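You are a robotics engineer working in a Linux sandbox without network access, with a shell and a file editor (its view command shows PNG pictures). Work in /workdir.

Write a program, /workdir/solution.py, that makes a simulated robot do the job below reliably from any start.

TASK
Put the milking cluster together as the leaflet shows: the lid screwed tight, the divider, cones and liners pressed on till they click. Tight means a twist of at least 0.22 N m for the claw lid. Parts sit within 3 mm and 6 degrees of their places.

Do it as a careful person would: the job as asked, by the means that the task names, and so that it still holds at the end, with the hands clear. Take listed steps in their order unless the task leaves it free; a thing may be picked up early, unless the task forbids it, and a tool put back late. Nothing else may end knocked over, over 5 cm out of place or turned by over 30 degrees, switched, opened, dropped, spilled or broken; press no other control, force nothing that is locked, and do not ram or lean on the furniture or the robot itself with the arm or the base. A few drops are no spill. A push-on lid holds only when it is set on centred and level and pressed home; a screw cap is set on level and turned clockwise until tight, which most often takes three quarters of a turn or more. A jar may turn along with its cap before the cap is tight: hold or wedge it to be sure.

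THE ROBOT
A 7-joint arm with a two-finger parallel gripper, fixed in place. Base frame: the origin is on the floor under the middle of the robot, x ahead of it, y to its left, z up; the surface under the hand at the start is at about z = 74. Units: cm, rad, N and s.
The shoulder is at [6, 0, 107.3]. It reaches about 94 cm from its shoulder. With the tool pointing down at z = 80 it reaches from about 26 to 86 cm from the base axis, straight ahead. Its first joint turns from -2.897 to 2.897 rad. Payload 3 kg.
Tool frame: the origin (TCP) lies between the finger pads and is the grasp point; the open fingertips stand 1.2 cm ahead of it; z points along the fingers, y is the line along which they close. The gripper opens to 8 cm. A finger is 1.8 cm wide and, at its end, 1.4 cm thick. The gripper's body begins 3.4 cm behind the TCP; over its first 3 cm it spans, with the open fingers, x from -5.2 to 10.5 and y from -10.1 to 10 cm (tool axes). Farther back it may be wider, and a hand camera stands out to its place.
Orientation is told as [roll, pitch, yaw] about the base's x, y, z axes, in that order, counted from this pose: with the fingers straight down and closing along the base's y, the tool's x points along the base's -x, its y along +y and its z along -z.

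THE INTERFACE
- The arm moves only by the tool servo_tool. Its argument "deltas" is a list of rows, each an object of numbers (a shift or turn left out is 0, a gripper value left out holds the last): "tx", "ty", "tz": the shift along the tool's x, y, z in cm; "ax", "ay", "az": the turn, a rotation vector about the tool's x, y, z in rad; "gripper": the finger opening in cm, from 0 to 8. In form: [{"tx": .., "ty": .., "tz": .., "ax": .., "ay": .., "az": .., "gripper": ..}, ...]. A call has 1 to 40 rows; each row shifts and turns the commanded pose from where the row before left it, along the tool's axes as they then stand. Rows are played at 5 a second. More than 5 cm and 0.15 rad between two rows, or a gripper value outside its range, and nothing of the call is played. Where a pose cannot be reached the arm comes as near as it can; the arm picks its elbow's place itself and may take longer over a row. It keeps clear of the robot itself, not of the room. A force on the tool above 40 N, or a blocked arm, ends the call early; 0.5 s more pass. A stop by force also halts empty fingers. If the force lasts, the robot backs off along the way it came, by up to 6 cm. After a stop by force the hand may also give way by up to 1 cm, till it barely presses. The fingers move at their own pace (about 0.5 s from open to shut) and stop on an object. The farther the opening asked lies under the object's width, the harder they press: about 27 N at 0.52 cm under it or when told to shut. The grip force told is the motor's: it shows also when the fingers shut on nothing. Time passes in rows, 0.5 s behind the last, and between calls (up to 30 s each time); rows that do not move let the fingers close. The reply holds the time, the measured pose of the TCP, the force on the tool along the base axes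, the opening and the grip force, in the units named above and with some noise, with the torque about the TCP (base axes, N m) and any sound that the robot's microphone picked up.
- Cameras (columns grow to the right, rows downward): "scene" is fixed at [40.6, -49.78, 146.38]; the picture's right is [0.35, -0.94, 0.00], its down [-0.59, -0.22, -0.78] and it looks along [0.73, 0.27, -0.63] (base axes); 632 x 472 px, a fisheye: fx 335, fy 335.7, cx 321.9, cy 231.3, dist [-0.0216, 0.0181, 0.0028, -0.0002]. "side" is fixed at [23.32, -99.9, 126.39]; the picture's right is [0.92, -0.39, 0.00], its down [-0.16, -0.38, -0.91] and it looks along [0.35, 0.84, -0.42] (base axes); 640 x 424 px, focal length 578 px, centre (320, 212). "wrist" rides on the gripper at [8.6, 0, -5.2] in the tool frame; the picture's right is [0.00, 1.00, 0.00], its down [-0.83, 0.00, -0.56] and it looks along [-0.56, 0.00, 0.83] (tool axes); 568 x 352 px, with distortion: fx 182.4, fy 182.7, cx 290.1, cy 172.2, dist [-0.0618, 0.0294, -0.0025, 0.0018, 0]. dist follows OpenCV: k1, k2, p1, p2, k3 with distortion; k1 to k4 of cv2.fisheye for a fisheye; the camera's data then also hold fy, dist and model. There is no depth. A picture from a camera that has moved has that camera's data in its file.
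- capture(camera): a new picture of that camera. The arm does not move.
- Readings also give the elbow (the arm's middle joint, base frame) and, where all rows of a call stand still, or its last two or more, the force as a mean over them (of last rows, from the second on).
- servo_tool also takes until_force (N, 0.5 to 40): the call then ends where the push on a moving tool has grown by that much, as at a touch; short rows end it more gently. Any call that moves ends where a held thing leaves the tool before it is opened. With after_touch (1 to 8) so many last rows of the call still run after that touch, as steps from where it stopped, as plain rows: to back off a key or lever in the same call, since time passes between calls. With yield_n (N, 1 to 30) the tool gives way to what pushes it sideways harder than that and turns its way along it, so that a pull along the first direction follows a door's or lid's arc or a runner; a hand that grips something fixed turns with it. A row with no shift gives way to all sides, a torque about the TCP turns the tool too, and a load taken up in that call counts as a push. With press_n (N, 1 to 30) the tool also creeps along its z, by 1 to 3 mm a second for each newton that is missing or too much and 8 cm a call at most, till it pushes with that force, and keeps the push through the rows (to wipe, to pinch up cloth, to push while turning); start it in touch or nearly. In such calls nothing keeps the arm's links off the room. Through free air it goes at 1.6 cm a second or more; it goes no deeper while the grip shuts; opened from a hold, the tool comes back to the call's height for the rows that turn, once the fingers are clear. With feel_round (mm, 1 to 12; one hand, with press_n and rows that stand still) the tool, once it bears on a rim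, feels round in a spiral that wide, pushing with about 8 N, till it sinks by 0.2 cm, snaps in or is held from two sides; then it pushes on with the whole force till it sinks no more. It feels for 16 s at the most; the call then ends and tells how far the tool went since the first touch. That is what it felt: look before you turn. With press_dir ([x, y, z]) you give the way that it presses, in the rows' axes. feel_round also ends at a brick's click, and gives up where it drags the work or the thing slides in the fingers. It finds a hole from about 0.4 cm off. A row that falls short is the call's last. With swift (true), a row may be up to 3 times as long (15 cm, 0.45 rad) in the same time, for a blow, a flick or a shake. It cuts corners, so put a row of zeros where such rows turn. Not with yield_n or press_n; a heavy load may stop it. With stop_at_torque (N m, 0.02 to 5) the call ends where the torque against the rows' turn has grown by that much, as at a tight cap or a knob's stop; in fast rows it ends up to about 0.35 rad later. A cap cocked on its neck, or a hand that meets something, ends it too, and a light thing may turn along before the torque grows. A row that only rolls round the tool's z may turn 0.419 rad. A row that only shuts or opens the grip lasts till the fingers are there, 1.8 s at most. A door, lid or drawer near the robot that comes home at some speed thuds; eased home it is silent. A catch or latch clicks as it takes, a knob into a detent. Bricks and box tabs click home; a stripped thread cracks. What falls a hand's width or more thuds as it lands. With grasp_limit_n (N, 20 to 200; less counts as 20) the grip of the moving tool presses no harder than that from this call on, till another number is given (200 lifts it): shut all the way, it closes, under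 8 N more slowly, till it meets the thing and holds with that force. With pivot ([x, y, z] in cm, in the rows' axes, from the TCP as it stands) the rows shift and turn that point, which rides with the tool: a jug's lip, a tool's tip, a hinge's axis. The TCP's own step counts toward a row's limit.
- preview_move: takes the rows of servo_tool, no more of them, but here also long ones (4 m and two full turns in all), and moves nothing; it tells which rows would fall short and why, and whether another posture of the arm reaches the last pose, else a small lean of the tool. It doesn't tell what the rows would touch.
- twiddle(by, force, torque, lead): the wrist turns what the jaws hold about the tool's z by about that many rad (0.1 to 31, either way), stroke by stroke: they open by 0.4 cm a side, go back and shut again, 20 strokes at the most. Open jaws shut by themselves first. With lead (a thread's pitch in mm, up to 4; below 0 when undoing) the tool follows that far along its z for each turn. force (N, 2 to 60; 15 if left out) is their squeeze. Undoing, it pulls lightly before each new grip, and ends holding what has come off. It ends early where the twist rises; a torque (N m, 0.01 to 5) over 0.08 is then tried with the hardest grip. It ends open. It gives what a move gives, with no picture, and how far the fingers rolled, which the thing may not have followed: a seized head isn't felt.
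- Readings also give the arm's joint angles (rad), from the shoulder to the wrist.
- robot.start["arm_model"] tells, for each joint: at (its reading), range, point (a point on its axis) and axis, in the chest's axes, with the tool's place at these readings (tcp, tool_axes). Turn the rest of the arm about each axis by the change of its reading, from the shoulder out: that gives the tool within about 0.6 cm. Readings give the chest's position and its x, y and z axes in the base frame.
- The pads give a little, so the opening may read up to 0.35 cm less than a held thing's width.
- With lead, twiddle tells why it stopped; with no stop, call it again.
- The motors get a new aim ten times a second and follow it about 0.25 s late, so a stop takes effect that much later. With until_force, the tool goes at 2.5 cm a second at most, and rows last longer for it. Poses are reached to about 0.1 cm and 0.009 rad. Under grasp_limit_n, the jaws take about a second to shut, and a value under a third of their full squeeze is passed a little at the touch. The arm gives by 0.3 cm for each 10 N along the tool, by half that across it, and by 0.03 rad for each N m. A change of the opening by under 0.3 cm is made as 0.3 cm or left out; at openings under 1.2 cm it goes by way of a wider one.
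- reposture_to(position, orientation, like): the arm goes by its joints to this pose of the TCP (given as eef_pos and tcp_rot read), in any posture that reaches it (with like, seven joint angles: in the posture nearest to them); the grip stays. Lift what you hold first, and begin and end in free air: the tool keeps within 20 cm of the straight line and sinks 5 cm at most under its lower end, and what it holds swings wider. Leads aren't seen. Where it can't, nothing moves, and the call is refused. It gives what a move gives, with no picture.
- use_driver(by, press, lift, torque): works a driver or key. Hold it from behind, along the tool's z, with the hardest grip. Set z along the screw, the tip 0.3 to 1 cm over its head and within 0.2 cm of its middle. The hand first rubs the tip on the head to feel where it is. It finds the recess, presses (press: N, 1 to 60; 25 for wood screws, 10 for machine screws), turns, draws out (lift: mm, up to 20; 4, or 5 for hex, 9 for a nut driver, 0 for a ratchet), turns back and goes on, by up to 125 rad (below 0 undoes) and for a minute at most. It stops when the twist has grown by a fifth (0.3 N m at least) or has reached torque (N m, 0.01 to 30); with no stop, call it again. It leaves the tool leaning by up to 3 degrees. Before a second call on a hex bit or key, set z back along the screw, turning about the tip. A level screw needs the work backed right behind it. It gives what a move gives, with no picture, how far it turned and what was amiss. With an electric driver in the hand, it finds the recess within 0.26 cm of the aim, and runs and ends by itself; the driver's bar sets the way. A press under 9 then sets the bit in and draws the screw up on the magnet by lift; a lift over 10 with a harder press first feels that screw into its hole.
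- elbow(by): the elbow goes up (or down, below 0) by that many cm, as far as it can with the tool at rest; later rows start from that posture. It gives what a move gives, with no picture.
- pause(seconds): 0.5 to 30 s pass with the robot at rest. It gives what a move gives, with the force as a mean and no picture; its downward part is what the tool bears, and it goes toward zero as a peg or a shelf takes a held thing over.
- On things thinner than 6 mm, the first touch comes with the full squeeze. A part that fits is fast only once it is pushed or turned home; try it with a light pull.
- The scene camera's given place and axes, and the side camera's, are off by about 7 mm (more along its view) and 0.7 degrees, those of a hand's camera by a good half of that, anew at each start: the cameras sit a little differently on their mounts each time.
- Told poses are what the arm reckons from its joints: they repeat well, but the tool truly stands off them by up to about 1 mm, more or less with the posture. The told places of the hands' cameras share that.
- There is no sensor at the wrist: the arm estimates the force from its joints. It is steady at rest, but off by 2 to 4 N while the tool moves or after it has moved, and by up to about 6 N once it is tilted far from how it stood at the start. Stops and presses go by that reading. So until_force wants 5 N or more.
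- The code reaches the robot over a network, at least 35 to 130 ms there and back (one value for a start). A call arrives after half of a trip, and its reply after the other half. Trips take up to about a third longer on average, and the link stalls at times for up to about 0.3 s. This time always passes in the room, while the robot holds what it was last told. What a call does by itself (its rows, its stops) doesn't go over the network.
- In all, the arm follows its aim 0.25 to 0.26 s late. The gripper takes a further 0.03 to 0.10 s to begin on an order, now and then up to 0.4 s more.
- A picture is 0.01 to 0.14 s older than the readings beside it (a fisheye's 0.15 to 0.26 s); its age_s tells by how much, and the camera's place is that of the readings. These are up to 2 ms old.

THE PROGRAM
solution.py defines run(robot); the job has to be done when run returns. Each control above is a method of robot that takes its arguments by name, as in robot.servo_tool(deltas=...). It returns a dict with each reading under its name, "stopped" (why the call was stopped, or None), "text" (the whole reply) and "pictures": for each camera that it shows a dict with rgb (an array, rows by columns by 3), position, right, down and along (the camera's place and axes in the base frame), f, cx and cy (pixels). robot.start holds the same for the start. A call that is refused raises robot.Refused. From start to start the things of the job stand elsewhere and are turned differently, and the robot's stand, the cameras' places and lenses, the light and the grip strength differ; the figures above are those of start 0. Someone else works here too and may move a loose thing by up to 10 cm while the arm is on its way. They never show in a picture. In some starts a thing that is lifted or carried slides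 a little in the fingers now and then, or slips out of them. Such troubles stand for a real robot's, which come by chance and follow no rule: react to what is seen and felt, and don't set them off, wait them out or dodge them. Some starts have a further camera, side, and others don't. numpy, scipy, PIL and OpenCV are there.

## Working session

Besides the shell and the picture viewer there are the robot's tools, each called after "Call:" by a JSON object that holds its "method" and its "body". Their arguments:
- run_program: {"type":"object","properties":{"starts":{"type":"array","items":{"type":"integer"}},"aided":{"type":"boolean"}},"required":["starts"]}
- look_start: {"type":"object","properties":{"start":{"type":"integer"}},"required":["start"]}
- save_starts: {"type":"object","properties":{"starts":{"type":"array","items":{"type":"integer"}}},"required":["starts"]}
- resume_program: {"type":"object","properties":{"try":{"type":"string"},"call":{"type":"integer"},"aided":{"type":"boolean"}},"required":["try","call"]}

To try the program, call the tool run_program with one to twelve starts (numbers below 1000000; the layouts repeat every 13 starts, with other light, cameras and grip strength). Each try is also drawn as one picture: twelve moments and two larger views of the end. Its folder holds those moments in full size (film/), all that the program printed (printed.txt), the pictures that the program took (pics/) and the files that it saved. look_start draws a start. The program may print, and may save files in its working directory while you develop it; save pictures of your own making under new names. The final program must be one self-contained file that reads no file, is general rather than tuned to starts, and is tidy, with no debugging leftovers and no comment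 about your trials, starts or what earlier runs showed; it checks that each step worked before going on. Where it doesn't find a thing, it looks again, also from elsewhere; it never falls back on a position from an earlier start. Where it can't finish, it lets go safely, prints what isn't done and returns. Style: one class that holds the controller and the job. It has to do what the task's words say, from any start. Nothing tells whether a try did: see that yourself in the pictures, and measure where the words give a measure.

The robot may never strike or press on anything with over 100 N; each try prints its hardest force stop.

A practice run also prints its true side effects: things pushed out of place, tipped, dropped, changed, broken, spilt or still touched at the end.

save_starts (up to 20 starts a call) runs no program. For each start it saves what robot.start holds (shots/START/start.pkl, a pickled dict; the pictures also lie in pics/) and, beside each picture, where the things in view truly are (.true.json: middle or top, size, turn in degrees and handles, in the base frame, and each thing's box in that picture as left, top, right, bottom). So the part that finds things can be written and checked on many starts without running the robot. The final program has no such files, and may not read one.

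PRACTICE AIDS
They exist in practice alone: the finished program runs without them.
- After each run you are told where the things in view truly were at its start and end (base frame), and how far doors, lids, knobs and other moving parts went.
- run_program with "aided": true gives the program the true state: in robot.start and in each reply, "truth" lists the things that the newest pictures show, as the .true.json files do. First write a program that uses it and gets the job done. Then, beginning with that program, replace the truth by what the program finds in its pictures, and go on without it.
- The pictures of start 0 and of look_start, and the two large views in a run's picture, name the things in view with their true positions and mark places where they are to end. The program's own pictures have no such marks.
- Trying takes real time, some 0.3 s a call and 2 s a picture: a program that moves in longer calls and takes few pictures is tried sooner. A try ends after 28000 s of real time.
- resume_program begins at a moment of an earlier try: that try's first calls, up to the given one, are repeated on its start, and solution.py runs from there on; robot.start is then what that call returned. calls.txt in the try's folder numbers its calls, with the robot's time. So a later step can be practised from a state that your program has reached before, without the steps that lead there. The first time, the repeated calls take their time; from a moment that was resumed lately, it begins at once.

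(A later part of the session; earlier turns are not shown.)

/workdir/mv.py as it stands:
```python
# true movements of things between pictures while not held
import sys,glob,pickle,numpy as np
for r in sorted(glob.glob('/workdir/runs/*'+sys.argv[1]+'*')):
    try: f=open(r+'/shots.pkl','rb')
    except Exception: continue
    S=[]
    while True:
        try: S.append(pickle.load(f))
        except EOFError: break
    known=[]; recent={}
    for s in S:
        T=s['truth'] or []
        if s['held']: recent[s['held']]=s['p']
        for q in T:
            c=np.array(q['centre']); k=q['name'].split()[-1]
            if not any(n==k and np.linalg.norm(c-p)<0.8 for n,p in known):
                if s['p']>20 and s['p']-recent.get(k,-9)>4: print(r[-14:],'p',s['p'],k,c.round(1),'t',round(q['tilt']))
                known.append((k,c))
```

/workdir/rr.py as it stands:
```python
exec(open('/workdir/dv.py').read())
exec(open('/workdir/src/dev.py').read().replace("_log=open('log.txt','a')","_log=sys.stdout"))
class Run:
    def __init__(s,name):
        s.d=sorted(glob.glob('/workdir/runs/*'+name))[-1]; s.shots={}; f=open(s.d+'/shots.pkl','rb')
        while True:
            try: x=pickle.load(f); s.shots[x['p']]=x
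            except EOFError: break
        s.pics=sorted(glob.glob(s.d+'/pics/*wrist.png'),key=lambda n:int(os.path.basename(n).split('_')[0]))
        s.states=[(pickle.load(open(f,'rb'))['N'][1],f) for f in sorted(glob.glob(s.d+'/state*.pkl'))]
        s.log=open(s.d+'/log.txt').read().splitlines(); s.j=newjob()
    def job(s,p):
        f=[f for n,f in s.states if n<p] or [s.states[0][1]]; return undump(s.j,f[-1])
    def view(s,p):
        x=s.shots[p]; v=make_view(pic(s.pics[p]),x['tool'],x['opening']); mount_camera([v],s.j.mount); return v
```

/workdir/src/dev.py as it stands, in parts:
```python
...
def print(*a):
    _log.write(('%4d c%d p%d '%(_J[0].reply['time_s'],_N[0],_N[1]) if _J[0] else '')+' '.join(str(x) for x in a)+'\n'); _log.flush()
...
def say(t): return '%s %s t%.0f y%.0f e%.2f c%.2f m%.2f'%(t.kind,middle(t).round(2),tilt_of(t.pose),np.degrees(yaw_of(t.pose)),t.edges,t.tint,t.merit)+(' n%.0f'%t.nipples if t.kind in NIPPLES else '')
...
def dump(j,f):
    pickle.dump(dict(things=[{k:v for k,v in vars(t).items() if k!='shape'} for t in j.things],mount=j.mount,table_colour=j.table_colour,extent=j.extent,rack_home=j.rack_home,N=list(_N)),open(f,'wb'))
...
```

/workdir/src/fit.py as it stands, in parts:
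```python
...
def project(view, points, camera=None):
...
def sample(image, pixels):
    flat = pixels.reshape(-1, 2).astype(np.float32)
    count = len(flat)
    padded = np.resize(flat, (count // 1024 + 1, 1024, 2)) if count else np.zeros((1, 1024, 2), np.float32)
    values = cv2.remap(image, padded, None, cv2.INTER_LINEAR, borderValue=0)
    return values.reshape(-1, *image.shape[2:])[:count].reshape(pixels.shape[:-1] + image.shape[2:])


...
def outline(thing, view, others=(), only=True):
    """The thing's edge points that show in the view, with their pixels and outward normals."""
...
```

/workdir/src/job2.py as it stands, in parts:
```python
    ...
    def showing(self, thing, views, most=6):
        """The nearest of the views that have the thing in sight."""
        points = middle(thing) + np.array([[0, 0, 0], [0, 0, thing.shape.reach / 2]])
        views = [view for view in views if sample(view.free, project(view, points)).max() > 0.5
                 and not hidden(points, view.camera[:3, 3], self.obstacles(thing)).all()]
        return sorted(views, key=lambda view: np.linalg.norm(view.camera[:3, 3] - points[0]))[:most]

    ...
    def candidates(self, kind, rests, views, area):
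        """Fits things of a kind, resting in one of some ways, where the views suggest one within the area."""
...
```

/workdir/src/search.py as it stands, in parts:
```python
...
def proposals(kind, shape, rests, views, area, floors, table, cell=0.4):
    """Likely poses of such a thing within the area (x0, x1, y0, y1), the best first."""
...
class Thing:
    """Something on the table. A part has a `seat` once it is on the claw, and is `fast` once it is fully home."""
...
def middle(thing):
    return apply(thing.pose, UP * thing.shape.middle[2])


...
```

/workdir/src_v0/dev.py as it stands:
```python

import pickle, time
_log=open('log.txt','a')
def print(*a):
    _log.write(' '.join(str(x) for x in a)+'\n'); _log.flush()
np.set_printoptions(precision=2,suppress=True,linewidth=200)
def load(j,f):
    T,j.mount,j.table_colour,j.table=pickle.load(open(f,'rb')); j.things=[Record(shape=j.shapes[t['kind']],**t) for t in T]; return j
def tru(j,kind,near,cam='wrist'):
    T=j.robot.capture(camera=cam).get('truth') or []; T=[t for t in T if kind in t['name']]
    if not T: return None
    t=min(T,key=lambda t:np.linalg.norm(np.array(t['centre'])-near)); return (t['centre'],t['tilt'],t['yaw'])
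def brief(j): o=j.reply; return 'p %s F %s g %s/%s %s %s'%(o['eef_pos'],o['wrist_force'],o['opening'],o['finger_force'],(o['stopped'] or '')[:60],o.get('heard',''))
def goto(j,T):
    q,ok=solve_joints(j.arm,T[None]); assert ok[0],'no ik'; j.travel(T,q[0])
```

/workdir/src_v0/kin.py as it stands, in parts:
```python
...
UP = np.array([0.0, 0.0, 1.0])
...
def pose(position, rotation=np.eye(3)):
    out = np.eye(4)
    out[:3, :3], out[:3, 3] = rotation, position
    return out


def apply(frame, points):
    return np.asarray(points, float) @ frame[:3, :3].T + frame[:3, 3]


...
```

```bash
cd /workdir && cat src/fit.py src/shapes.py
```

```text
# ---------------------------------------------------------------- pictures

def make_view(picture, tool, opening):
    axes = Rotation.from_matrix(np.array([picture['right'], picture['down'], picture['along']]).T).as_matrix()
    rgb = np.asarray(picture['rgb'], np.float32)
    view = Record(told=pose(picture['position'], axes), tool=tool, rgb=rgb, tone=np.sqrt(rgb + 8),
                  focal=np.array([picture['f'], picture.get('fy', picture['f'])]),
                  centre=np.array([picture['cx'], picture['cy']]),
                  lens=np.r_[picture.get('dist', []), np.zeros(5)][:5], opening=opening)
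    view.camera = view.told
    view.free = free_of_hand(view)
    return view


def project(view, points, camera=None):
    camera = view.camera if camera is None else camera
    local = (points - camera[:3, 3]) @ camera[:3, :3]
    depth = np.maximum(local[..., 2], 0.3 * np.abs(local[..., :2]).max(-1) + 1e-6)
    x, y = local[..., 0] / depth, local[..., 1] / depth
    k1, k2, p1, p2, k3 = view.lens
    r2 = x * x + y * y
    gain = 1 + r2 * (k1 + r2 * (k2 + r2 * k3))
    bent = np.stack([x * gain + 2 * p1 * x * y + p2 * (r2 + 2 * x * x),
                     y * gain + p1 * (r2 + 2 * y * y) + 2 * p2 * x * y], -1)
    return bent * view.focal + view.centre


def free_of_hand(view):
    """1 where the picture is not covered by the hand itself."""
    height, width = view.rgb.shape[:2]
    free = np.ones((height, width), np.uint8)
    boxes = [((-3, 2.6), (y, y + 4), (-8, -3.5)) for y in range(-10, 10, 4)]
    gap = view.opening / 2
    for side in (-1, 1):
        boxes += [((-1.0, 1.0), (side * gap, side * (gap + 1.5)), (-1.0, 1.2)),
                  ((-1.0, 1.0), (side * (gap + 0.3), side * (gap + 2.1)), (-2.2, -1.0)),
                  ((-1.1, 1.1), (side * (gap + 0.3), side * (gap + 2.8)), (-4.0, -2.2))]
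    for box in boxes:
        corners = np.array(np.meshgrid(*box)).reshape(3, -1).T
        outline = project(view, apply(view.tool, corners)).round().astype(np.int32)
        cv2.fillConvexPoly(free, cv2.convexHull(outline), 0)
    free[:2], free[:, :2], free[:, -2:], free[int(height * 0.87):] = 0, 0, 0, 0
    return cv2.erode(free, np.ones((3, 3), np.uint8)).astype(np.float32)


def sample(image, pixels):
    flat = pixels.reshape(-1, 2).astype(np.float32)
    count = len(flat)
    padded = np.resize(flat, (count // 1024 + 1, 1024, 2)) if count else np.zeros((1, 1024, 2), np.float32)
    values = cv2.remap(image, padded, None, cv2.INTER_LINEAR, borderValue=0)
    return values.reshape(-1, *image.shape[2:])[:count].reshape(pixels.shape[:-1] + image.shape[2:])


def hidden(points, eye, things):
    """Which points are out of sight from the eye, behind any of the things."""
    covered = np.zeros(len(points), bool)
    lengths = np.linalg.norm(eye - points, axis=1)
    for thing in things:
        back = inverse(thing.pose)
        starts = apply(back, points)
        rays = (apply(back, eye) - starts) / lengths[:, None] + 1e-9
        walls = (np.array([thing.shape.low, thing.shape.high])[:, None] - starts) / rays
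        first, last = np.maximum(walls.min(0).max(1), 0.25), np.minimum(walls.max(0).min(1), lengths)
        near = np.flatnonzero((last > first) & ~covered)
        if len(near):
            steps = np.linspace(first[near], last[near], int((last - first)[near].max() / thing.shape.cell / 1.3) + 3)
            covered[near] = distance(thing.shape, starts[near] + steps[..., None] * rays[near]).min(0) < -0.05
    return covered


def outline(thing, view, others=(), only=True):
    """The thing's edge points that show in the view, with their pixels and outward normals."""
    shape = thing.shape
    eye = view.camera[:3, 3]
    sight = apply(inverse(thing.pose), eye) - shape.points
    left, right = (shape.left * sight).sum(1) > 0, (shape.right * sight).sum(1) > 0
    index = np.flatnonzero(((left != right) | (shape.crease & left & right)) & only)
    pixels = project(view, apply(thing.pose, shape.points[index]))
    index = index[sample(view.free, pixels) > 0.99]
    index = index[~hidden(apply(thing.pose, shape.points[index]), eye, [thing, *others])]
    points = shape.points[index]
    pixels, onward, outward = (project(view, apply(thing.pose, points + 0.02 * step))
                               for step in (0, shape.along[index], shape.left[index] + shape.right[index]))
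    normals = unit((onward - pixels)[:, ::-1] * (1, -1))
    normals *= np.where((normals * (outward - pixels)).sum(1) < 0, -1, 1)[:, None]
    return Record(thing=thing, view=view, points=points, pixels=pixels, normals=normals,
                  rim=(left != right)[index], nipple=(shape.piece[index] > 0) & shape.round)


def find_edges(line, reach):
    """Looks along each normal for the picture's edge; adds its place and how clear it is."""
    offsets = np.arange(-reach - 1.5, reach + 1.6, 0.5)
    across = line.pixels[:, None] + offsets[:, None] * line.normals[:, None]
    aside = 0.8 * line.normals[:, None, ::-1] * (1, -1)
    tones = sum(sample(line.view.tone, across + k * aside) for k in (-1, 0, 1)) / 3
    slope = np.linalg.norm(tones[:, 2:] - tones[:, :-2], axis=-1)
    peak = (slope[:, 1:-1] >= slope[:, :-2]) & (slope[:, 1:-1] >= slope[:, 2:])
    merit = peak * np.minimum(slope[:, 1:-1], 1.5 + 0.2 * slope[:, 1:-1]) * np.exp(-(offsets[2:-2] / reach) ** 2)
    best, each = merit.argmax(1), np.arange(len(merit))
    before, top, after = (slope[each, best + k] for k in range(3))
    shift = offsets[best + 2] + 0.25 * np.clip((before - after) / np.minimum(before - 2 * top + after, -1e-6), -1, 1)
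    line.found, line.shift = line.pixels + shift[:, None] * line.normals, shift
    line.clear = np.clip((top - 0.3) / 0.9, 0, 1) * (merit[each, best] > 0) * (sample(line.view.free, line.found) > 0.99)
    return line


def nudged(frame, change, about=np.zeros(3)):
    """A frame shifted and turned by a small change, both in the outer axes, about a point of its own."""
    rotation = turn(change[3:]) @ frame[:3, :3]
    return pose(apply(frame, about) + change[:3] - rotation @ about, rotation)


def edge_rows(line, camera=False):
    """Misfits of a line's points, and their derivatives by a nudge of the thing (and of the camera)."""
    thing, view = line.thing, line.view
    world = apply(thing.pose, line.points)
    pixels = project(view, world)
    slope = np.stack([((project(view, world + 0.01 * axis) - pixels) * line.normals).sum(1) / 0.01
                      for axis in np.eye(3)], 1)
    by_thing = np.hstack([slope, np.cross(world - apply(thing.pose, thing.shape.middle), slope)])
    if thing.shape.round:
        by_thing[:, 3:] -= np.outer(by_thing[:, 3:] @ thing.pose[:3, 2] * ~line.nipple, thing.pose[:3, 2])
    axes = view.told[:3, :3]
    by_camera = -np.hstack([slope @ axes, np.cross(world - view.camera[:3, 3], slope) @ axes])
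    return ((pixels - line.found) * line.normals).sum(1), by_thing, by_camera


def mount_camera(views, mount):
    for view in views:
        view.camera = view.told @ pose(mount[:3], turn(mount[3:]))


def fit(things, views, reaches=(5, 3, 2, 1.5), others=(), mount=None):
    """Moves the things (and the camera's mount, if given) until their edges lie on the pictures' edges.

    Each thing's `slack` tells how far each of its six freedoms may be expected to move."""
    size = 6 * len(things) + 6
    moved = np.zeros(size)
    stiffness = np.r_[np.concatenate([thing.slack for thing in things]), [0.5] * 3, [0.01] * 3] ** -2.0
    if mount is None:
        stiffness[-6:] = 1e12
    else:
        moved[-6:] = mount
    for reach in reaches:
        lines = [(k, find_edges(outline(thing, view, [o for o in (*things, *others) if o is not thing]), reach))
                 for k, thing in enumerate(things) for view in views]
        for _ in range(3):
            normal, pull = np.diag(stiffness), -stiffness * moved
            for k, line in lines:
                misfit, by_thing, by_camera = edge_rows(line)
                weight = line.clear * np.where(line.rim, 1, 0.6) / (1 + (misfit / (0.3 * reach)) ** 2)
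                rows = np.hstack([by_thing, by_camera])
                place = np.r_[6 * k:6 * k + 6, size - 6:size]
                normal[np.ix_(place, place)] += rows.T @ (rows * weight[:, None])
                pull[place] -= rows.T @ (weight * misfit)
            step = np.linalg.solve(normal, pull)
            moved += step
            for k, thing in enumerate(things):
                thing.pose = nudged(thing.pose, step[6 * k:6 * k + 6], thing.shape.middle)
            if mount is not None:
                mount[:] = moved[-6:]
                mount_camera(views, mount)
    return [line for _, line in lines]


# ---------------------------------------------------------------- shapes

def turned(profile, frame=np.eye(4), facets=24):
    """A solid of revolution; the (radius, height) profile runs up the outside and down the inside."""
    angles = np.arange(facets) * 2 * np.pi / facets
    return Record(profile=np.array(profile, float), frame=frame, half=None,
                  section=np.c_[np.cos(angles), np.sin(angles)])


def block(low, high, frame=np.eye(4)):
    half = (np.array(high, float) - low) / 2
    return Record(profile=np.array([(0, -half[2]), (1, -half[2]), (1, half[2]), (0, half[2])]),
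                  frame=frame @ pose(low + half), half=half,
                  section=np.array([(1, 1), (-1, 1), (-1, -1), (1, -1)]) * half[:2])


def swing(start, end):
    """The shortest turn that takes one direction to another."""
    axis = np.cross(start, end)
    size = np.linalg.norm(axis)
    return turn((axis / size if size > 1e-9 else np.array([1.0, 0, 0])) * np.arctan2(size, np.dot(start, end)))


def rod(start, end, radius):
    along = np.array(end, float) - start
    length = np.linalg.norm(along)
    return turned([(0, 0), (radius, 0), (radius, length), (0, length)], pose(start, swing(UP, along / length)), 12)


def piece_distance(piece, points):
    local = apply(np.linalg.inv(piece.frame), points)
    if piece.half is not None:
        over = np.abs(local) - piece.half
        return np.linalg.norm(np.maximum(over, 0), axis=-1) + np.minimum(over.max(-1), 0)
    r, z = np.hypot(local[..., 0], local[..., 1]), local[..., 2]
    nearest, inside = np.full(r.shape, np.inf), np.zeros(r.shape, bool)
    for (r0, z0), (r1, z1) in zip(piece.profile, np.roll(piece.profile, -1, 0)):
        if r0 or r1:
            share = np.clip(((r - r0) * (r1 - r0) + (z - z0) * (z1 - z0)) / ((r1 - r0) ** 2 + (z1 - z0) ** 2), 0, 1)
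            nearest = np.minimum(nearest, np.hypot(r - r0 - share * (r1 - r0), z - z0 - share * (z1 - z0)))
            if z0 != z1:
                inside ^= ((z0 > z) != (z1 > z)) & (r < r0 + (z - z0) * (r1 - r0) / (z1 - z0))
    return np.where(inside, -nearest, nearest)


def piece_edges(piece, spacing):
    """Points on the mesh's edges: place, direction, the two faces' normals, and whether it is a crease."""
    profile, section = piece.profile, piece.section
    corners = np.dstack([profile[:, :1] * section[:, 0], profile[:, :1] * section[:, 1],
                         profile[:, 1:] + 0 * section[:, 0]])
    corners = apply(piece.frame, corners)
    beside, above = np.roll(corners, -1, 1), np.roll(corners, -1, 0)
    normals = unit(np.cross(np.roll(beside, -1, 0) - corners, above - beside))
    rows = []
    for ends, others in ((beside, np.roll(normals, 1, 0)), (above, np.roll(normals, 1, 1))):
        for j, i in np.ndindex(corners.shape[:2]):
            along = ends[j, i] - corners[j, i]
            length, fold = np.linalg.norm(along), normals[j, i] @ others[j, i]
            if length > 1e-6 and abs(fold) < 0.9999 and normals[j, i].any():
                count = int(np.ceil(length / spacing))
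                rows += [(*corners[j, i] + along * (k + 0.5) / count, *along / length,
                          *normals[j, i], *others[j, i], fold < 0.8) for k in range(count)]
    return np.array(rows)


def make_shape(pieces, spacing=0.6, cell=0.2, drawn=None):
    """Edges for fitting to pictures and a grid of signed distances for sight lines and clearances."""
    round_ = pieces[0].half is None
    everything = [piece_edges(piece, 0.15 if round_ and k else spacing) for k, piece in enumerate(pieces)]
    low, high = np.vstack(everything)[:, :3].min(0), np.vstack(everything)[:, :3].max(0)
    origin = low - 6 * cell
    grid = np.indices(((high - low) / cell + 14).astype(int)).transpose(1, 2, 3, 0) * cell + origin
    field = np.min([piece_distance(piece, grid) for piece in pieces], 0).astype(np.float32)
    edges = np.vstack(everything[:drawn])
    return Record(field=field, origin=origin, cell=cell, middle=(low + high) / 2, low=low, high=high,
                  reach=np.linalg.norm(high - low) / 2, points=edges[:, :3], along=edges[:, 3:6],
                  left=edges[:, 6:9], right=edges[:, 9:12], crease=edges[:, 12] > 0, round=round_,
                  piece=np.concatenate([np.full(len(rows), k) for k, rows in enumerate(everything[:drawn])]))


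def distance(shape, points):
    """Signed distance from points, given in the shape's frame, to its surface."""
    index = (points - shape.origin) / shape.cell
    within = np.clip(index, 0, np.array(shape.field.shape) - 1)
    value = ndimage.map_coordinates(shape.field, within.reshape(-1, 3).T, order=1).reshape(points.shape[:-1])
    beyond = np.linalg.norm(index - within, axis=-1) * shape.cell
    return np.where(beyond > 0, np.sqrt(value ** 2 + beyond * (beyond + 10 * shape.cell)), value)
```

```bash
cd /workdir && awk '$1>=1697 && $1<=1870' runs/029_start49/log.txt | cut -c1-190 | grep -v push | head -24; for d in runs/02[4-9]_*; do grep -B3 'slipped out' $d/log.txt | awk -v d=$d '/DROP/{drop=1} /gripped/{g=$1" "$5" "$6" "$7" "$8} /slipped/{ if(!drop) print d, "gripped",g, "|", $0; drop=0}' | cut -c1-220; done
```

```text
1697 c1264 p174   inspect shell [73.36  0.44 86.39] t0 y180 e0.81 c0.81 m0.89 n45 [-0.01 -0.04 -0.01] | true-est [-0.01  0.05  0.01] tilt 0 yaw -89
1697 c1264 p174 plan shell [57.28 26.03 76.21] t90 y148 e0.75 c0.75 m0.74 n6 spare cost 5.0 w4.3 d0.0 lean-96 tilt11 []
1705 c1270 p175   track shell [57.29 26.11 76.21] t90 y148 e0.75 c0.75 m0.74 n6 shift 0.08 turn 0.2 | true-est [ 0.08  0.   -0.42] tilt 90 yaw -31
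1712 c1276 p176   track shell [57.29 26.15 76.21] t90 y148 e0.79 c0.79 m0.74 n6 shift 0.04 turn 0.1 | true-est [ 0.08 -0.03 -0.42] tilt 90 yaw -31
1724 c1286 p176   gripped p [54.98, 22.37, 76.25] F [0.9, -0.2, 0.0] g 4.25/35.1  
1726 c1287 p176   lifted [0. 0. 8.] p [54.99, 22.33, 84.26] F [0.8, 0.6, -1.2] g 4.25/35.1  
1732 c1292 p177   hold shell e0.59 [-0.04 -0.11 -0.89] across 0.88 [-0.2 -4.3  1.1] | true-est [ 0.27 -0.31  0.01] tilt 0 yaw -23
1732 c1292 p177   SLID
1745 c1303 p179   set down shell [58.38 29.11 79.9 ] t0 y-121 e0.70 c0.70 m0.74 n7 | true-est [0.1  0.06 0.  ] tilt 0 yaw -23
1745 c1303 p179 plan shell [58.38 29.11 79.9 ] t0 y-121 e0.70 c0.70 m0.74 n7 seat cost 0.1 w4.3 d0.0 lean0 tilt0 []
1750 c1307 p180   track shell [58.38 29.09 79.9 ] t0 y-125 e0.77 c0.77 m0.74 n7 shift 0.02 turn -4.0 | true-est [0.14 0.06 0.  ] tilt 0 yaw -23
1755 c1311 p181   track shell [58.39 29.12 79.9 ] t0 y-125 e0.69 c0.69 m0.74 n7 shift 0.03 turn -0.1 | true-est [0.13 0.03 0.  ] tilt 0 yaw -23
1768 c1321 p181   gripped p [58.34, 29.16, 84.27] F [0.0, -1.1, 0.9] g 4.25/35.1  
1770 c1322 p181   lifted [0. 0. 8.] p [58.36, 29.16, 92.27] F [0.5, -0.2, -1.7] g 4.25/35.0  
1778 c1329 p182   hold shell e0.71 [-0.09 -0.08  0.06] across 0.09 [0.6 0.2 0.2] | true-est [ 0.13 -0.14  0.01] tilt 0 yaw -78
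1792 c1342 p182   lowered 0.02 p [60.64, 13.3, 90.78] F [-2.1, -1.2, 11.2] g 4.25/34.7   | true-est [ 0.06 -0.09 -0.02] tilt 0 yaw -79
1808 c1355 p185   inspect shell [60.59 13.24 86.36] t0 y-171 e0.72 c0.72 m0.74 n20 [ 0.01 -0.06 -0.04] | true-est [0.05 0.04 0.04] tilt 0 yaw -79
1828 c1371 p188   inspect shell [60.61 13.25 86.39] t0 y-168 e0.80 c0.80 m0.74 n37 [ 0.03 -0.05 -0.01] | true-est [0.03 0.06 0.01] tilt 0 yaw -79
1850 c1388 p188   lowered 0.06 p [60.6, 13.31, 90.86] F [0.1, 0.8, 10.7] g 4.22/35.1   
1868 c1402 p191   inspect shell [60.54 13.28 86.33] t0 y178 e0.72 c0.72 m0.74 n32 [-0.05 -0.02 -0.07] | true-est [0.01 0.1  0.07] tilt 0 yaw -91
1868 c1402 p191 TROUBLE no shell can be taken [88.13 -6.06 76.19] p [55.4, 7.51, 99.8] F [0.1, 0.5, 0.4] g 6.32/0.1  
runs/025_start0 gripped 605 p [87.52, 23.87, 78.0] |  611 c463 p62 TROUBLE the cone slipped out [72.98  3.28 74.  ] p [72.98, 3.28, 95.46] F [-1.0, -0.3, -0.5] g 0.0/19.3 the held thing left the tool; the commanded pose 
runs/025_start0 gripped 903 p [73.4, -14.45, 90.8] |  908 c729 p92 TROUBLE the shell slipped out [ 73.43 -19.92  74.  ] p [73.43, -19.92, 96.45] F [-1.0, 0.0, 0.0] g 0.0/21.6 stopped in row 6: the held thing left the too
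runs/025_start0 gripped 3213 p [61.38, 20.3, 83.73] | 3218 c2669 p566 TROUBLE the shell slipped out [73.21 -3.22 74.  ] p [73.21, -3.22, 107.38] F [-2.5, 0.1, 1.3] g 0.0/19.7 the held thing left the tool; the commanded p
runs/026_start29 gripped 813 p [54.22, -11.55, 84.27] |  814 c620 p79 TROUBLE the shell slipped out [ 54.25 -11.57  74.  ] p [54.25, -11.57, 90.65] F [2.0, -0.3, -0.2] g 0.0/23.2 stopped in row 6: the held thing left the
runs/027_start32 gripped 486 p [63.41, 50.94, 75.41] |  488 c336 p48 TROUBLE the lid slipped out [63.4  50.93 74.  ] p [63.4, 50.93, 83.38] F [0.7, 0.2, -1.9] g 0.78/0.1 stopped in row 8: the held thing left the tool; th
runs/027_start32 gripped 538 p [63.61, 50.31, 75.4] |  539 c378 p55 TROUBLE the lid slipped out [63.62 50.36 74.  ] p [63.62, 50.36, 79.86] F [0.4, 0.0, -1.9] g 0.0/0.0 stopped in row 4: the held thing left the tool; the
runs/027_start34 gripped 177 p [79.99, 2.24, 79.93] |  189 c131 p26 TROUBLE the liner slipped out [56.9  51.75 74.  ] p [56.9, 51.75, 81.7] F [0.7, -2.4, -1.4] g 0.0/26.0 stopped in row 5: the held thing left the tool; t
runs/027_start36 gripped 341 p [67.77, 15.64, 75.86] |  343 c251 p38 TROUBLE the lid slipped out [67.69 15.61 74.  ] p [67.69, 15.61, 83.84] F [1.5, -0.7, -0.3] g 1.05/0.0 stopped in row 8: the held thing left the tool; 
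```

```bash
cd /workdir && grep -E 'shell' runs/029_start49/log.txt | grep -E 'found|confirm|forget|set down|plan|DROP' | cut -c1-170 | head -24; python3 mv.py 029_start49 | cut -c1-170 | tail -12
```

```text
  94 c70 p18   found shell [ 63.17 -34.72  79.9 ] t0 y-134 e0.83 c0.83 m1.13 n35
  94 c70 p18   found shell [56.3   2.58 79.9 ] t0 y-159 e0.83 c0.83 m1.12 n20
  94 c70 p18   found shell [ 67.2  -24.92  79.9 ] t0 y-165 e0.82 c0.82 m1.11 n35
  94 c70 p18   found shell [ 82.16 -45.45  79.9 ] t0 y-88 e0.81 c0.81 m1.09 n24
 399 c292 p45 plan lid [67.62 15.57 76.45] t0 y0 e0.74 c0.90 m1.24 seat cost 1.4 w6.0 d0.4 lean0 tilt0 ['shell']
 399 c292 p45 plan shell [56.31  2.59 79.9 ] t0 y-160 e0.83 c0.83 m1.12 n20 spare cost 0.1 w4.3 d0.0 lean0 tilt0 []
 448 c330 p50   set down shell [53.98 37.9  79.9 ] t0 y115 e0.79 c0.79 m1.12 n3 | true-est [-0.24 -0.7   0.  ] tilt 0 yaw -63
 685 c479 p68   forget shell [53.24 39.27 80.23] t24 y114 e0.07 c0.07 m1.12 n3
 780 c551 p87   found shell [88.13 -6.06 76.19] t88 y91 e0.66 c0.66 m0.82 n4
 780 c551 p87   confirm shell [88.13 -6.06 76.19] t88 y91 e0.66 c0.66 m0.66 n0 | true-est [-21.37 -18.96   4.26] tilt 0 yaw -74 [0.66 0.66 0.66 0.66]
1316 c970 p133 plan shell [ 67.21 -24.92  79.9 ] t0 y-165 e0.80 c0.80 m1.11 n35 seat cost 0.1 w4.3 d0.0 lean0 tilt0 []
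1341 c988 p135 DROP shell
1360 c1003 p138   found shell [56.59 26.46 76.64] t89 y-98 e0.63 c0.63 m0.87 n7
1375 c1012 p140   confirm shell [57.3  26.09 76.14] t90 y161 e0.72 c0.72 m0.74 n6 | true-est [ 0.06  0.03 -0.22] tilt 90 yaw -31 [0.29 0.29 0.32 0.74]
1375 c1012 p140 plan shell [ 63.16 -34.71  79.9 ] t0 y-135 e0.79 c0.79 m1.13 n35 seat cost 0.2 w4.3 d0.0 lean0 tilt0 []
1467 c1085 p149 plan shell [ 82.15 -45.45  79.9 ] t0 y-82 e0.78 c0.78 m1.09 n24 spare cost 3.8 w4.3 d0.0 lean-32 tilt32 []
1515 c1119 p154   set down shell [53.93 41.94 79.33] t1 y-31 e0.58 c0.58 m1.09 n6 | true-est [0.1  0.04 0.57] tilt 0 yaw 64
1530 c1131 p157   found shell [53.92 41.82 79.9 ] t0 y-26 e0.84 c0.84 m1.11 n16
1543 c1140 p159   confirm shell [53.9  41.85 79.9 ] t0 y-34 e0.80 c0.80 m0.89 n4 | true-est [ 0.14  0.16 -0.  ] tilt 0 yaw 64 [0.4  0.49 0.88 0.89]
1543 c1140 p159 plan shell [53.9  41.85 79.9 ] t0 y-34 e0.80 c0.80 m0.89 n4 seat cost 0.2 w4.3 d0.0 lean0 tilt0 []
1697 c1264 p174 plan shell [57.28 26.03 76.21] t90 y148 e0.75 c0.75 m0.74 n6 spare cost 5.0 w4.3 d0.0 lean-96 tilt11 []
1745 c1303 p179   set down shell [58.38 29.11 79.9 ] t0 y-121 e0.70 c0.70 m0.74 n7 | true-est [0.1  0.06 0.  ] tilt 0 yaw -23
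1745 c1303 p179 plan shell [58.38 29.11 79.9 ] t0 y-121 e0.70 c0.70 m0.74 n7 seat cost 0.1 w4.3 d0.0 lean0 tilt0 []
ns/029_start49 p 21 ball [54.1 38.  75. ] t 8
ns/029_start49 p 32 seal [56.5 37.2 74.2] t 0
ns/029_start49 p 53 lid [66.3 28.1 76. ] t 0
ns/029_start49 p 66 shell [44.4 41.7 76.4] t 90
ns/029_start49 p 66 divider [71.2 20.1 75.1] t 0
ns/029_start49 p 66 cone [44.8 46.  76.1] t 0
ns/029_start49 p 98 cone [65.8 21.4 75.7] t 75
ns/029_start49 p 105 cone [57.8 34.8 76.1] t 0
ns/029_start49 p 116 shell [44.8 38.  75.8] t 90
ns/029_start49 p 136 shell [56.9 26.4 75.8] t 90
```

```bash
cd /workdir && cat pv.py dv.py | head -60; cat > e.py <<'EOF'
exec(open('rr.py').read())
R=Run('029_start49'); j=R.job(88)
j.things=[t for t in j.things if not (t.kind=='shell' and middle(t)[0]>87)]
views=[R.view(p) for p in range(69,87)]
t0=time.time()
c=j.candidates('shell',[(-90,2.1)],views,j.extent+(-16,8,-18,18))
for t in sorted(c,key=lambda t:-t.merit)[:8]: print(say(t))
print(len(c),time.time()-t0)
P=proposals('shell',j.shapes['shell'],[(-90,2.1)],views,j.extent+(-16,8,-18,18),[74],j.table_colour)
for k,(s,w) in enumerate(P):
    m=apply(w,UP*5.9)
    if np.linalg.norm(m[:2]-(44.4,41.7))<5: print(k,s,m)
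print([round(s,2) for s,_ in P[:30]])
t=Thing('shell',j.shapes['shell'],pose((44.4,41.7,74)))
print([views.index(v) +69 for v in j.showing(t,views)] if 0 else [(p,np.round(project(v,np.array([44.4,41.7,76]))).tolist()) for p,v in zip(range(69,87),views) if sample(v.free,project(v,np.array([[44.4,41.7,76.]])))[0]>.5])
EOF
python3 e.py 2>&1 | cut -c1-400
```

```text
import sys,glob,cv2,numpy as np,os
r=sorted(glob.glob('/workdir/runs/*'+sys.argv[1]+'*'))[-1]; f=sorted(glob.glob(r+'/pics/*wrist.png'),key=lambda s:int(os.path.basename(s).split('_')[0]))
crop=os.environ.get('CROP'); ims=[]
for i in map(int,sys.argv[2:]):
    im=cv2.imread(f[i])
    if crop: im=cv2.resize(im[60:290,175:405],None,fx=float(crop),fy=float(crop),interpolation=cv2.INTER_CUBIC)
    cv2.putText(im,str(i),(4,18),0,.6,(0,0,255),2); ims.append(im)
c=int(os.environ.get('COLS',3)); h,w=ims[0].shape[:2]; M=np.zeros((h*((len(ims)+c-1)//c),w*c,3),np.uint8)
for i,im in enumerate(ims): M[i//c*h:i//c*h+h,i%c*w:i%c*w+w]=im
cv2.imwrite('/workdir/v/a.png',M)
exec(open('/workdir/off.py').read())
exec(open('/workdir/src/hand.py').read()); exec(''.join(l for f in sorted(glob.glob('/workdir/src/job*.py')) for l in open(f) if 'claw = Thing' not in l or '# dbg' not in l))
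def newjob(s=3): return ClusterAssembly(Record(start=pickle.load(open(f'/workdir/shots/{s}/start.pkl','rb'))))
def save(j,f): pickle.dump(([{k:v for k,v in vars(t).items() if k!='shape'} for t in j.things],j.mount,j.table_colour,j.table),open(f,'wb'))
def load(j,f):
    T,j.mount,j.table_colour,j.table=pickle.load(open(f,'rb')); j.things=[Record(shape=j.shapes[t['kind']],**t) for t in T]; return j
def vs_truth(t,TR):
    c=apply(t.pose,t.shape.middle if t.kind=='shell' else UP*t.shape.middle[2]); Q=[q for q in TR if t.kind==q['name'].split()[-1]]
    if not Q: return '(%.1f %.1f %.0f)'%(*c[:2],np.degrees(yaw_of(t.pose)))
    q=min(Q,key=lambda q:np.linalg.norm(c-q['centre'])); o='e%.1f t%.0f/%d'%(np.linalg.norm(c-q['centre']),tilt_of(t.pose),q['tilt'])
    if t.kind in NIPPLES: o+=' y%.0f n%.0f'%(np.degrees(wrapped(yaw_of(t.pose)-np.radians(q['yaw']-90),NIPPLES[t.kind])),t.nipples)
    return o
COL={'claw':(120,90,60),'rack':(160,160,160),'leaflet':(200,200,120),'board':(230,230,230),'shell':(90,160,90),'liner':(0,0,0),'lid':(255,120,0),'cone':(0,170,255),'seal':(0,0,255),'ball':(0,90,255),'divider':(120,0,120)}
def topmap(j,box=(45,100,-62,10),k=7,tag='',balls=None):
    im=np.full((int((box[1]-box[0])*k),int((box[3]-box[2])*k),3),(170,205,225),np.uint8); px=lambda p:np.c_[(box[3]-p[:,1])*k,(box[1]-p[:,0])*k].astype(int)
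    for r in (80,85,90): cv2.circle(im,tuple(px(np.array([[6.,0]]))[0].tolist()),int(r*k),(140,170,190),1)
    for t in j.things:
        for q in px(apply(t.pose,t.shape.points)): cv2.circle(im,tuple(q.tolist()),1,COL[t.kind],-1)
    if balls is not None:
        for q,r in zip(px(balls),balls[:,3]): cv2.circle(im,tuple(q.tolist()),int(r*k),(0,0,200),1)
    cv2.putText(im,tag,(4,18),0,.7,(0,0,255),2); cv2.rectangle(im,(0,0),im.shape[1::-1],(0,0,0),2); return im
shell [44.32 41.02 76.04] t86 y-17 e0.28 c0.28 m0.52 n0
1 0.6547136306762695
0 0.7798352 [44.4  40.35 76.14]
7 0.6000699 [44.4  43.95 76.14]
[np.float32(0.78), np.float32(0.63), np.float32(0.63), np.float32(0.62), np.float32(0.61), np.float32(0.61), np.float32(0.61), np.float32(0.6), np.float32(0.6), np.float32(0.58), np.float32(0.58), np.float32(0.56), np.float32(0.56), np.float32(0.56), np.float32(0.56), np.float32(0.56), np.float32(0.55), np.float32(0.55), np.float32(0.55), np.float32(0.54), np.float32(0.52), np.float32(0.52), np.fl
[(71, [230.0, 155.0]), (72, [351.0, 154.0]), (73, [489.0, 101.0]), (79, [292.0, 26.0]), (80, [322.0, 264.0]), (81, [222.0, 270.0]), (86, [487.0, 223.0])]
```

```bash
cd /workdir && grep -n "def draw" -A12 off.py | head -40; cat > e.py <<'EOF'
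exec(open('rr.py').read())
R=Run('029_start49'); j=R.job(88)
j.things=[t for t in j.things if not (t.kind=='shell' and (middle(t)[0]>87 or middle(t)[1]>30))]
views=[R.view(p) for p in range(69,87)]
for q in R.shots[72]['truth']:
    if 'shell' in q['name'] or 'cone' in q['name']: print(q['name'],q['centre'],q['tilt'],q['yaw'])
c=j.candidates('shell',[(-90,2.1)],views,j.extent+(-16,8,-18,18))
for t in sorted(c,key=lambda t:-t.merit)[:6]: print(say(t))
print(say(c[0])); pickle.dump(c[0].pose,open('/tmp/p.pkl','wb'))
ims=[]
for p in (71,72,80,81):
    v=R.view(p); im=cv2.resize(v.rgb.astype(np.uint8),None,fx=3,fy=3,interpolation=cv2.INTER_CUBIC); l=outline(c[0],v,j.things)
    for q in l.pixels[::2]: cv2.circle(im,tuple((q*3+1).round().astype(int).tolist()),1,(255,0,0),-1)
    m=(project(v,middle(c[0]))*3).astype(int); im=cv2.copyMakeBorder(im,200,200,200,200,0); ims.append(im[m[1]:m[1]+400,m[0]:m[0]+400])
cv2.imwrite('v/a.png',np.hstack(ims)[...,::-1])
EOF
python3 e.py 2>&1 | cut -c1-200
```

```text
16:def draw(view,things,k=3,size=None,centre=None,others=(),gamma=.75):
17-    im=((view.rgb[:,:,::-1]/255)**gamma*255).astype(np.uint8)
18-    if size:
19-        c=project(view,centre); x0,y0=(c-size/2).round().astype(int)
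20-        im=cv2.warpAffine(im,np.array([[1.,0,-x0],[0,1,-y0]]),(size,size))
21-    else: x0=y0=0
22-    im=cv2.resize(im,None,fx=k,fy=k,interpolation=cv2.INTER_CUBIC)
23-    for t in things:
24-        l=outline(t,view,[o for o in (*things,*others) if o is not t])
25-        for p,r in zip(l.pixels,l.rim):
26-            q=((p-(x0,y0)+.5)*k-.5)
27-            cv2.circle(im,(int(q[0]*16),int(q[1]*16)),16 if k>1.4 else 8,(0,0,255) if r else (0,255,0),-1,cv2.LINE_AA,4)
28-    return im
teat cup shell [66.7, -25.0, 79.9] 0 -74.0
teat cup shell [44.4, 41.7, 76.4] 90 86.0
teat cup shell [62.8, -35.1, 79.9] 0 -43.0
teat cup shell [82.3, -45.9, 79.9] 0 9.0
amber sight cone [51.7, 26.9, 76.1] 0 -90.0
amber sight cone [44.8, 46.0, 76.1] 0 -45.0
amber sight cone [66.1, 53.9, 76.1] 0 -52.0
amber sight cone [63.5, 40.0, 76.1] 0 -83.0
shell [88.15 -6.11 76.12] t89 y89 e0.60 c0.60 m0.75 n3
shell [44.5  43.64 76.81] t91 y179 e0.38 c0.38 m0.56 n0
shell [ 80.25 -31.9   76.78] t77 y-134 e0.38 c0.38 m0.55 n8
shell [107.94 -29.23  75.76] t88 y78 e0.38 c0.38 m0.53 n0
shell [ 74.95 -12.56  76.45] t97 y59 e0.33 c0.33 m0.52 n0
shell [44.32 41.02 76.04] t86 y-17 e0.28 c0.28 m0.52 n0
shell [44.32 41.02 76.04] t86 y-17 e0.28 c0.28 m0.52 n0
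```

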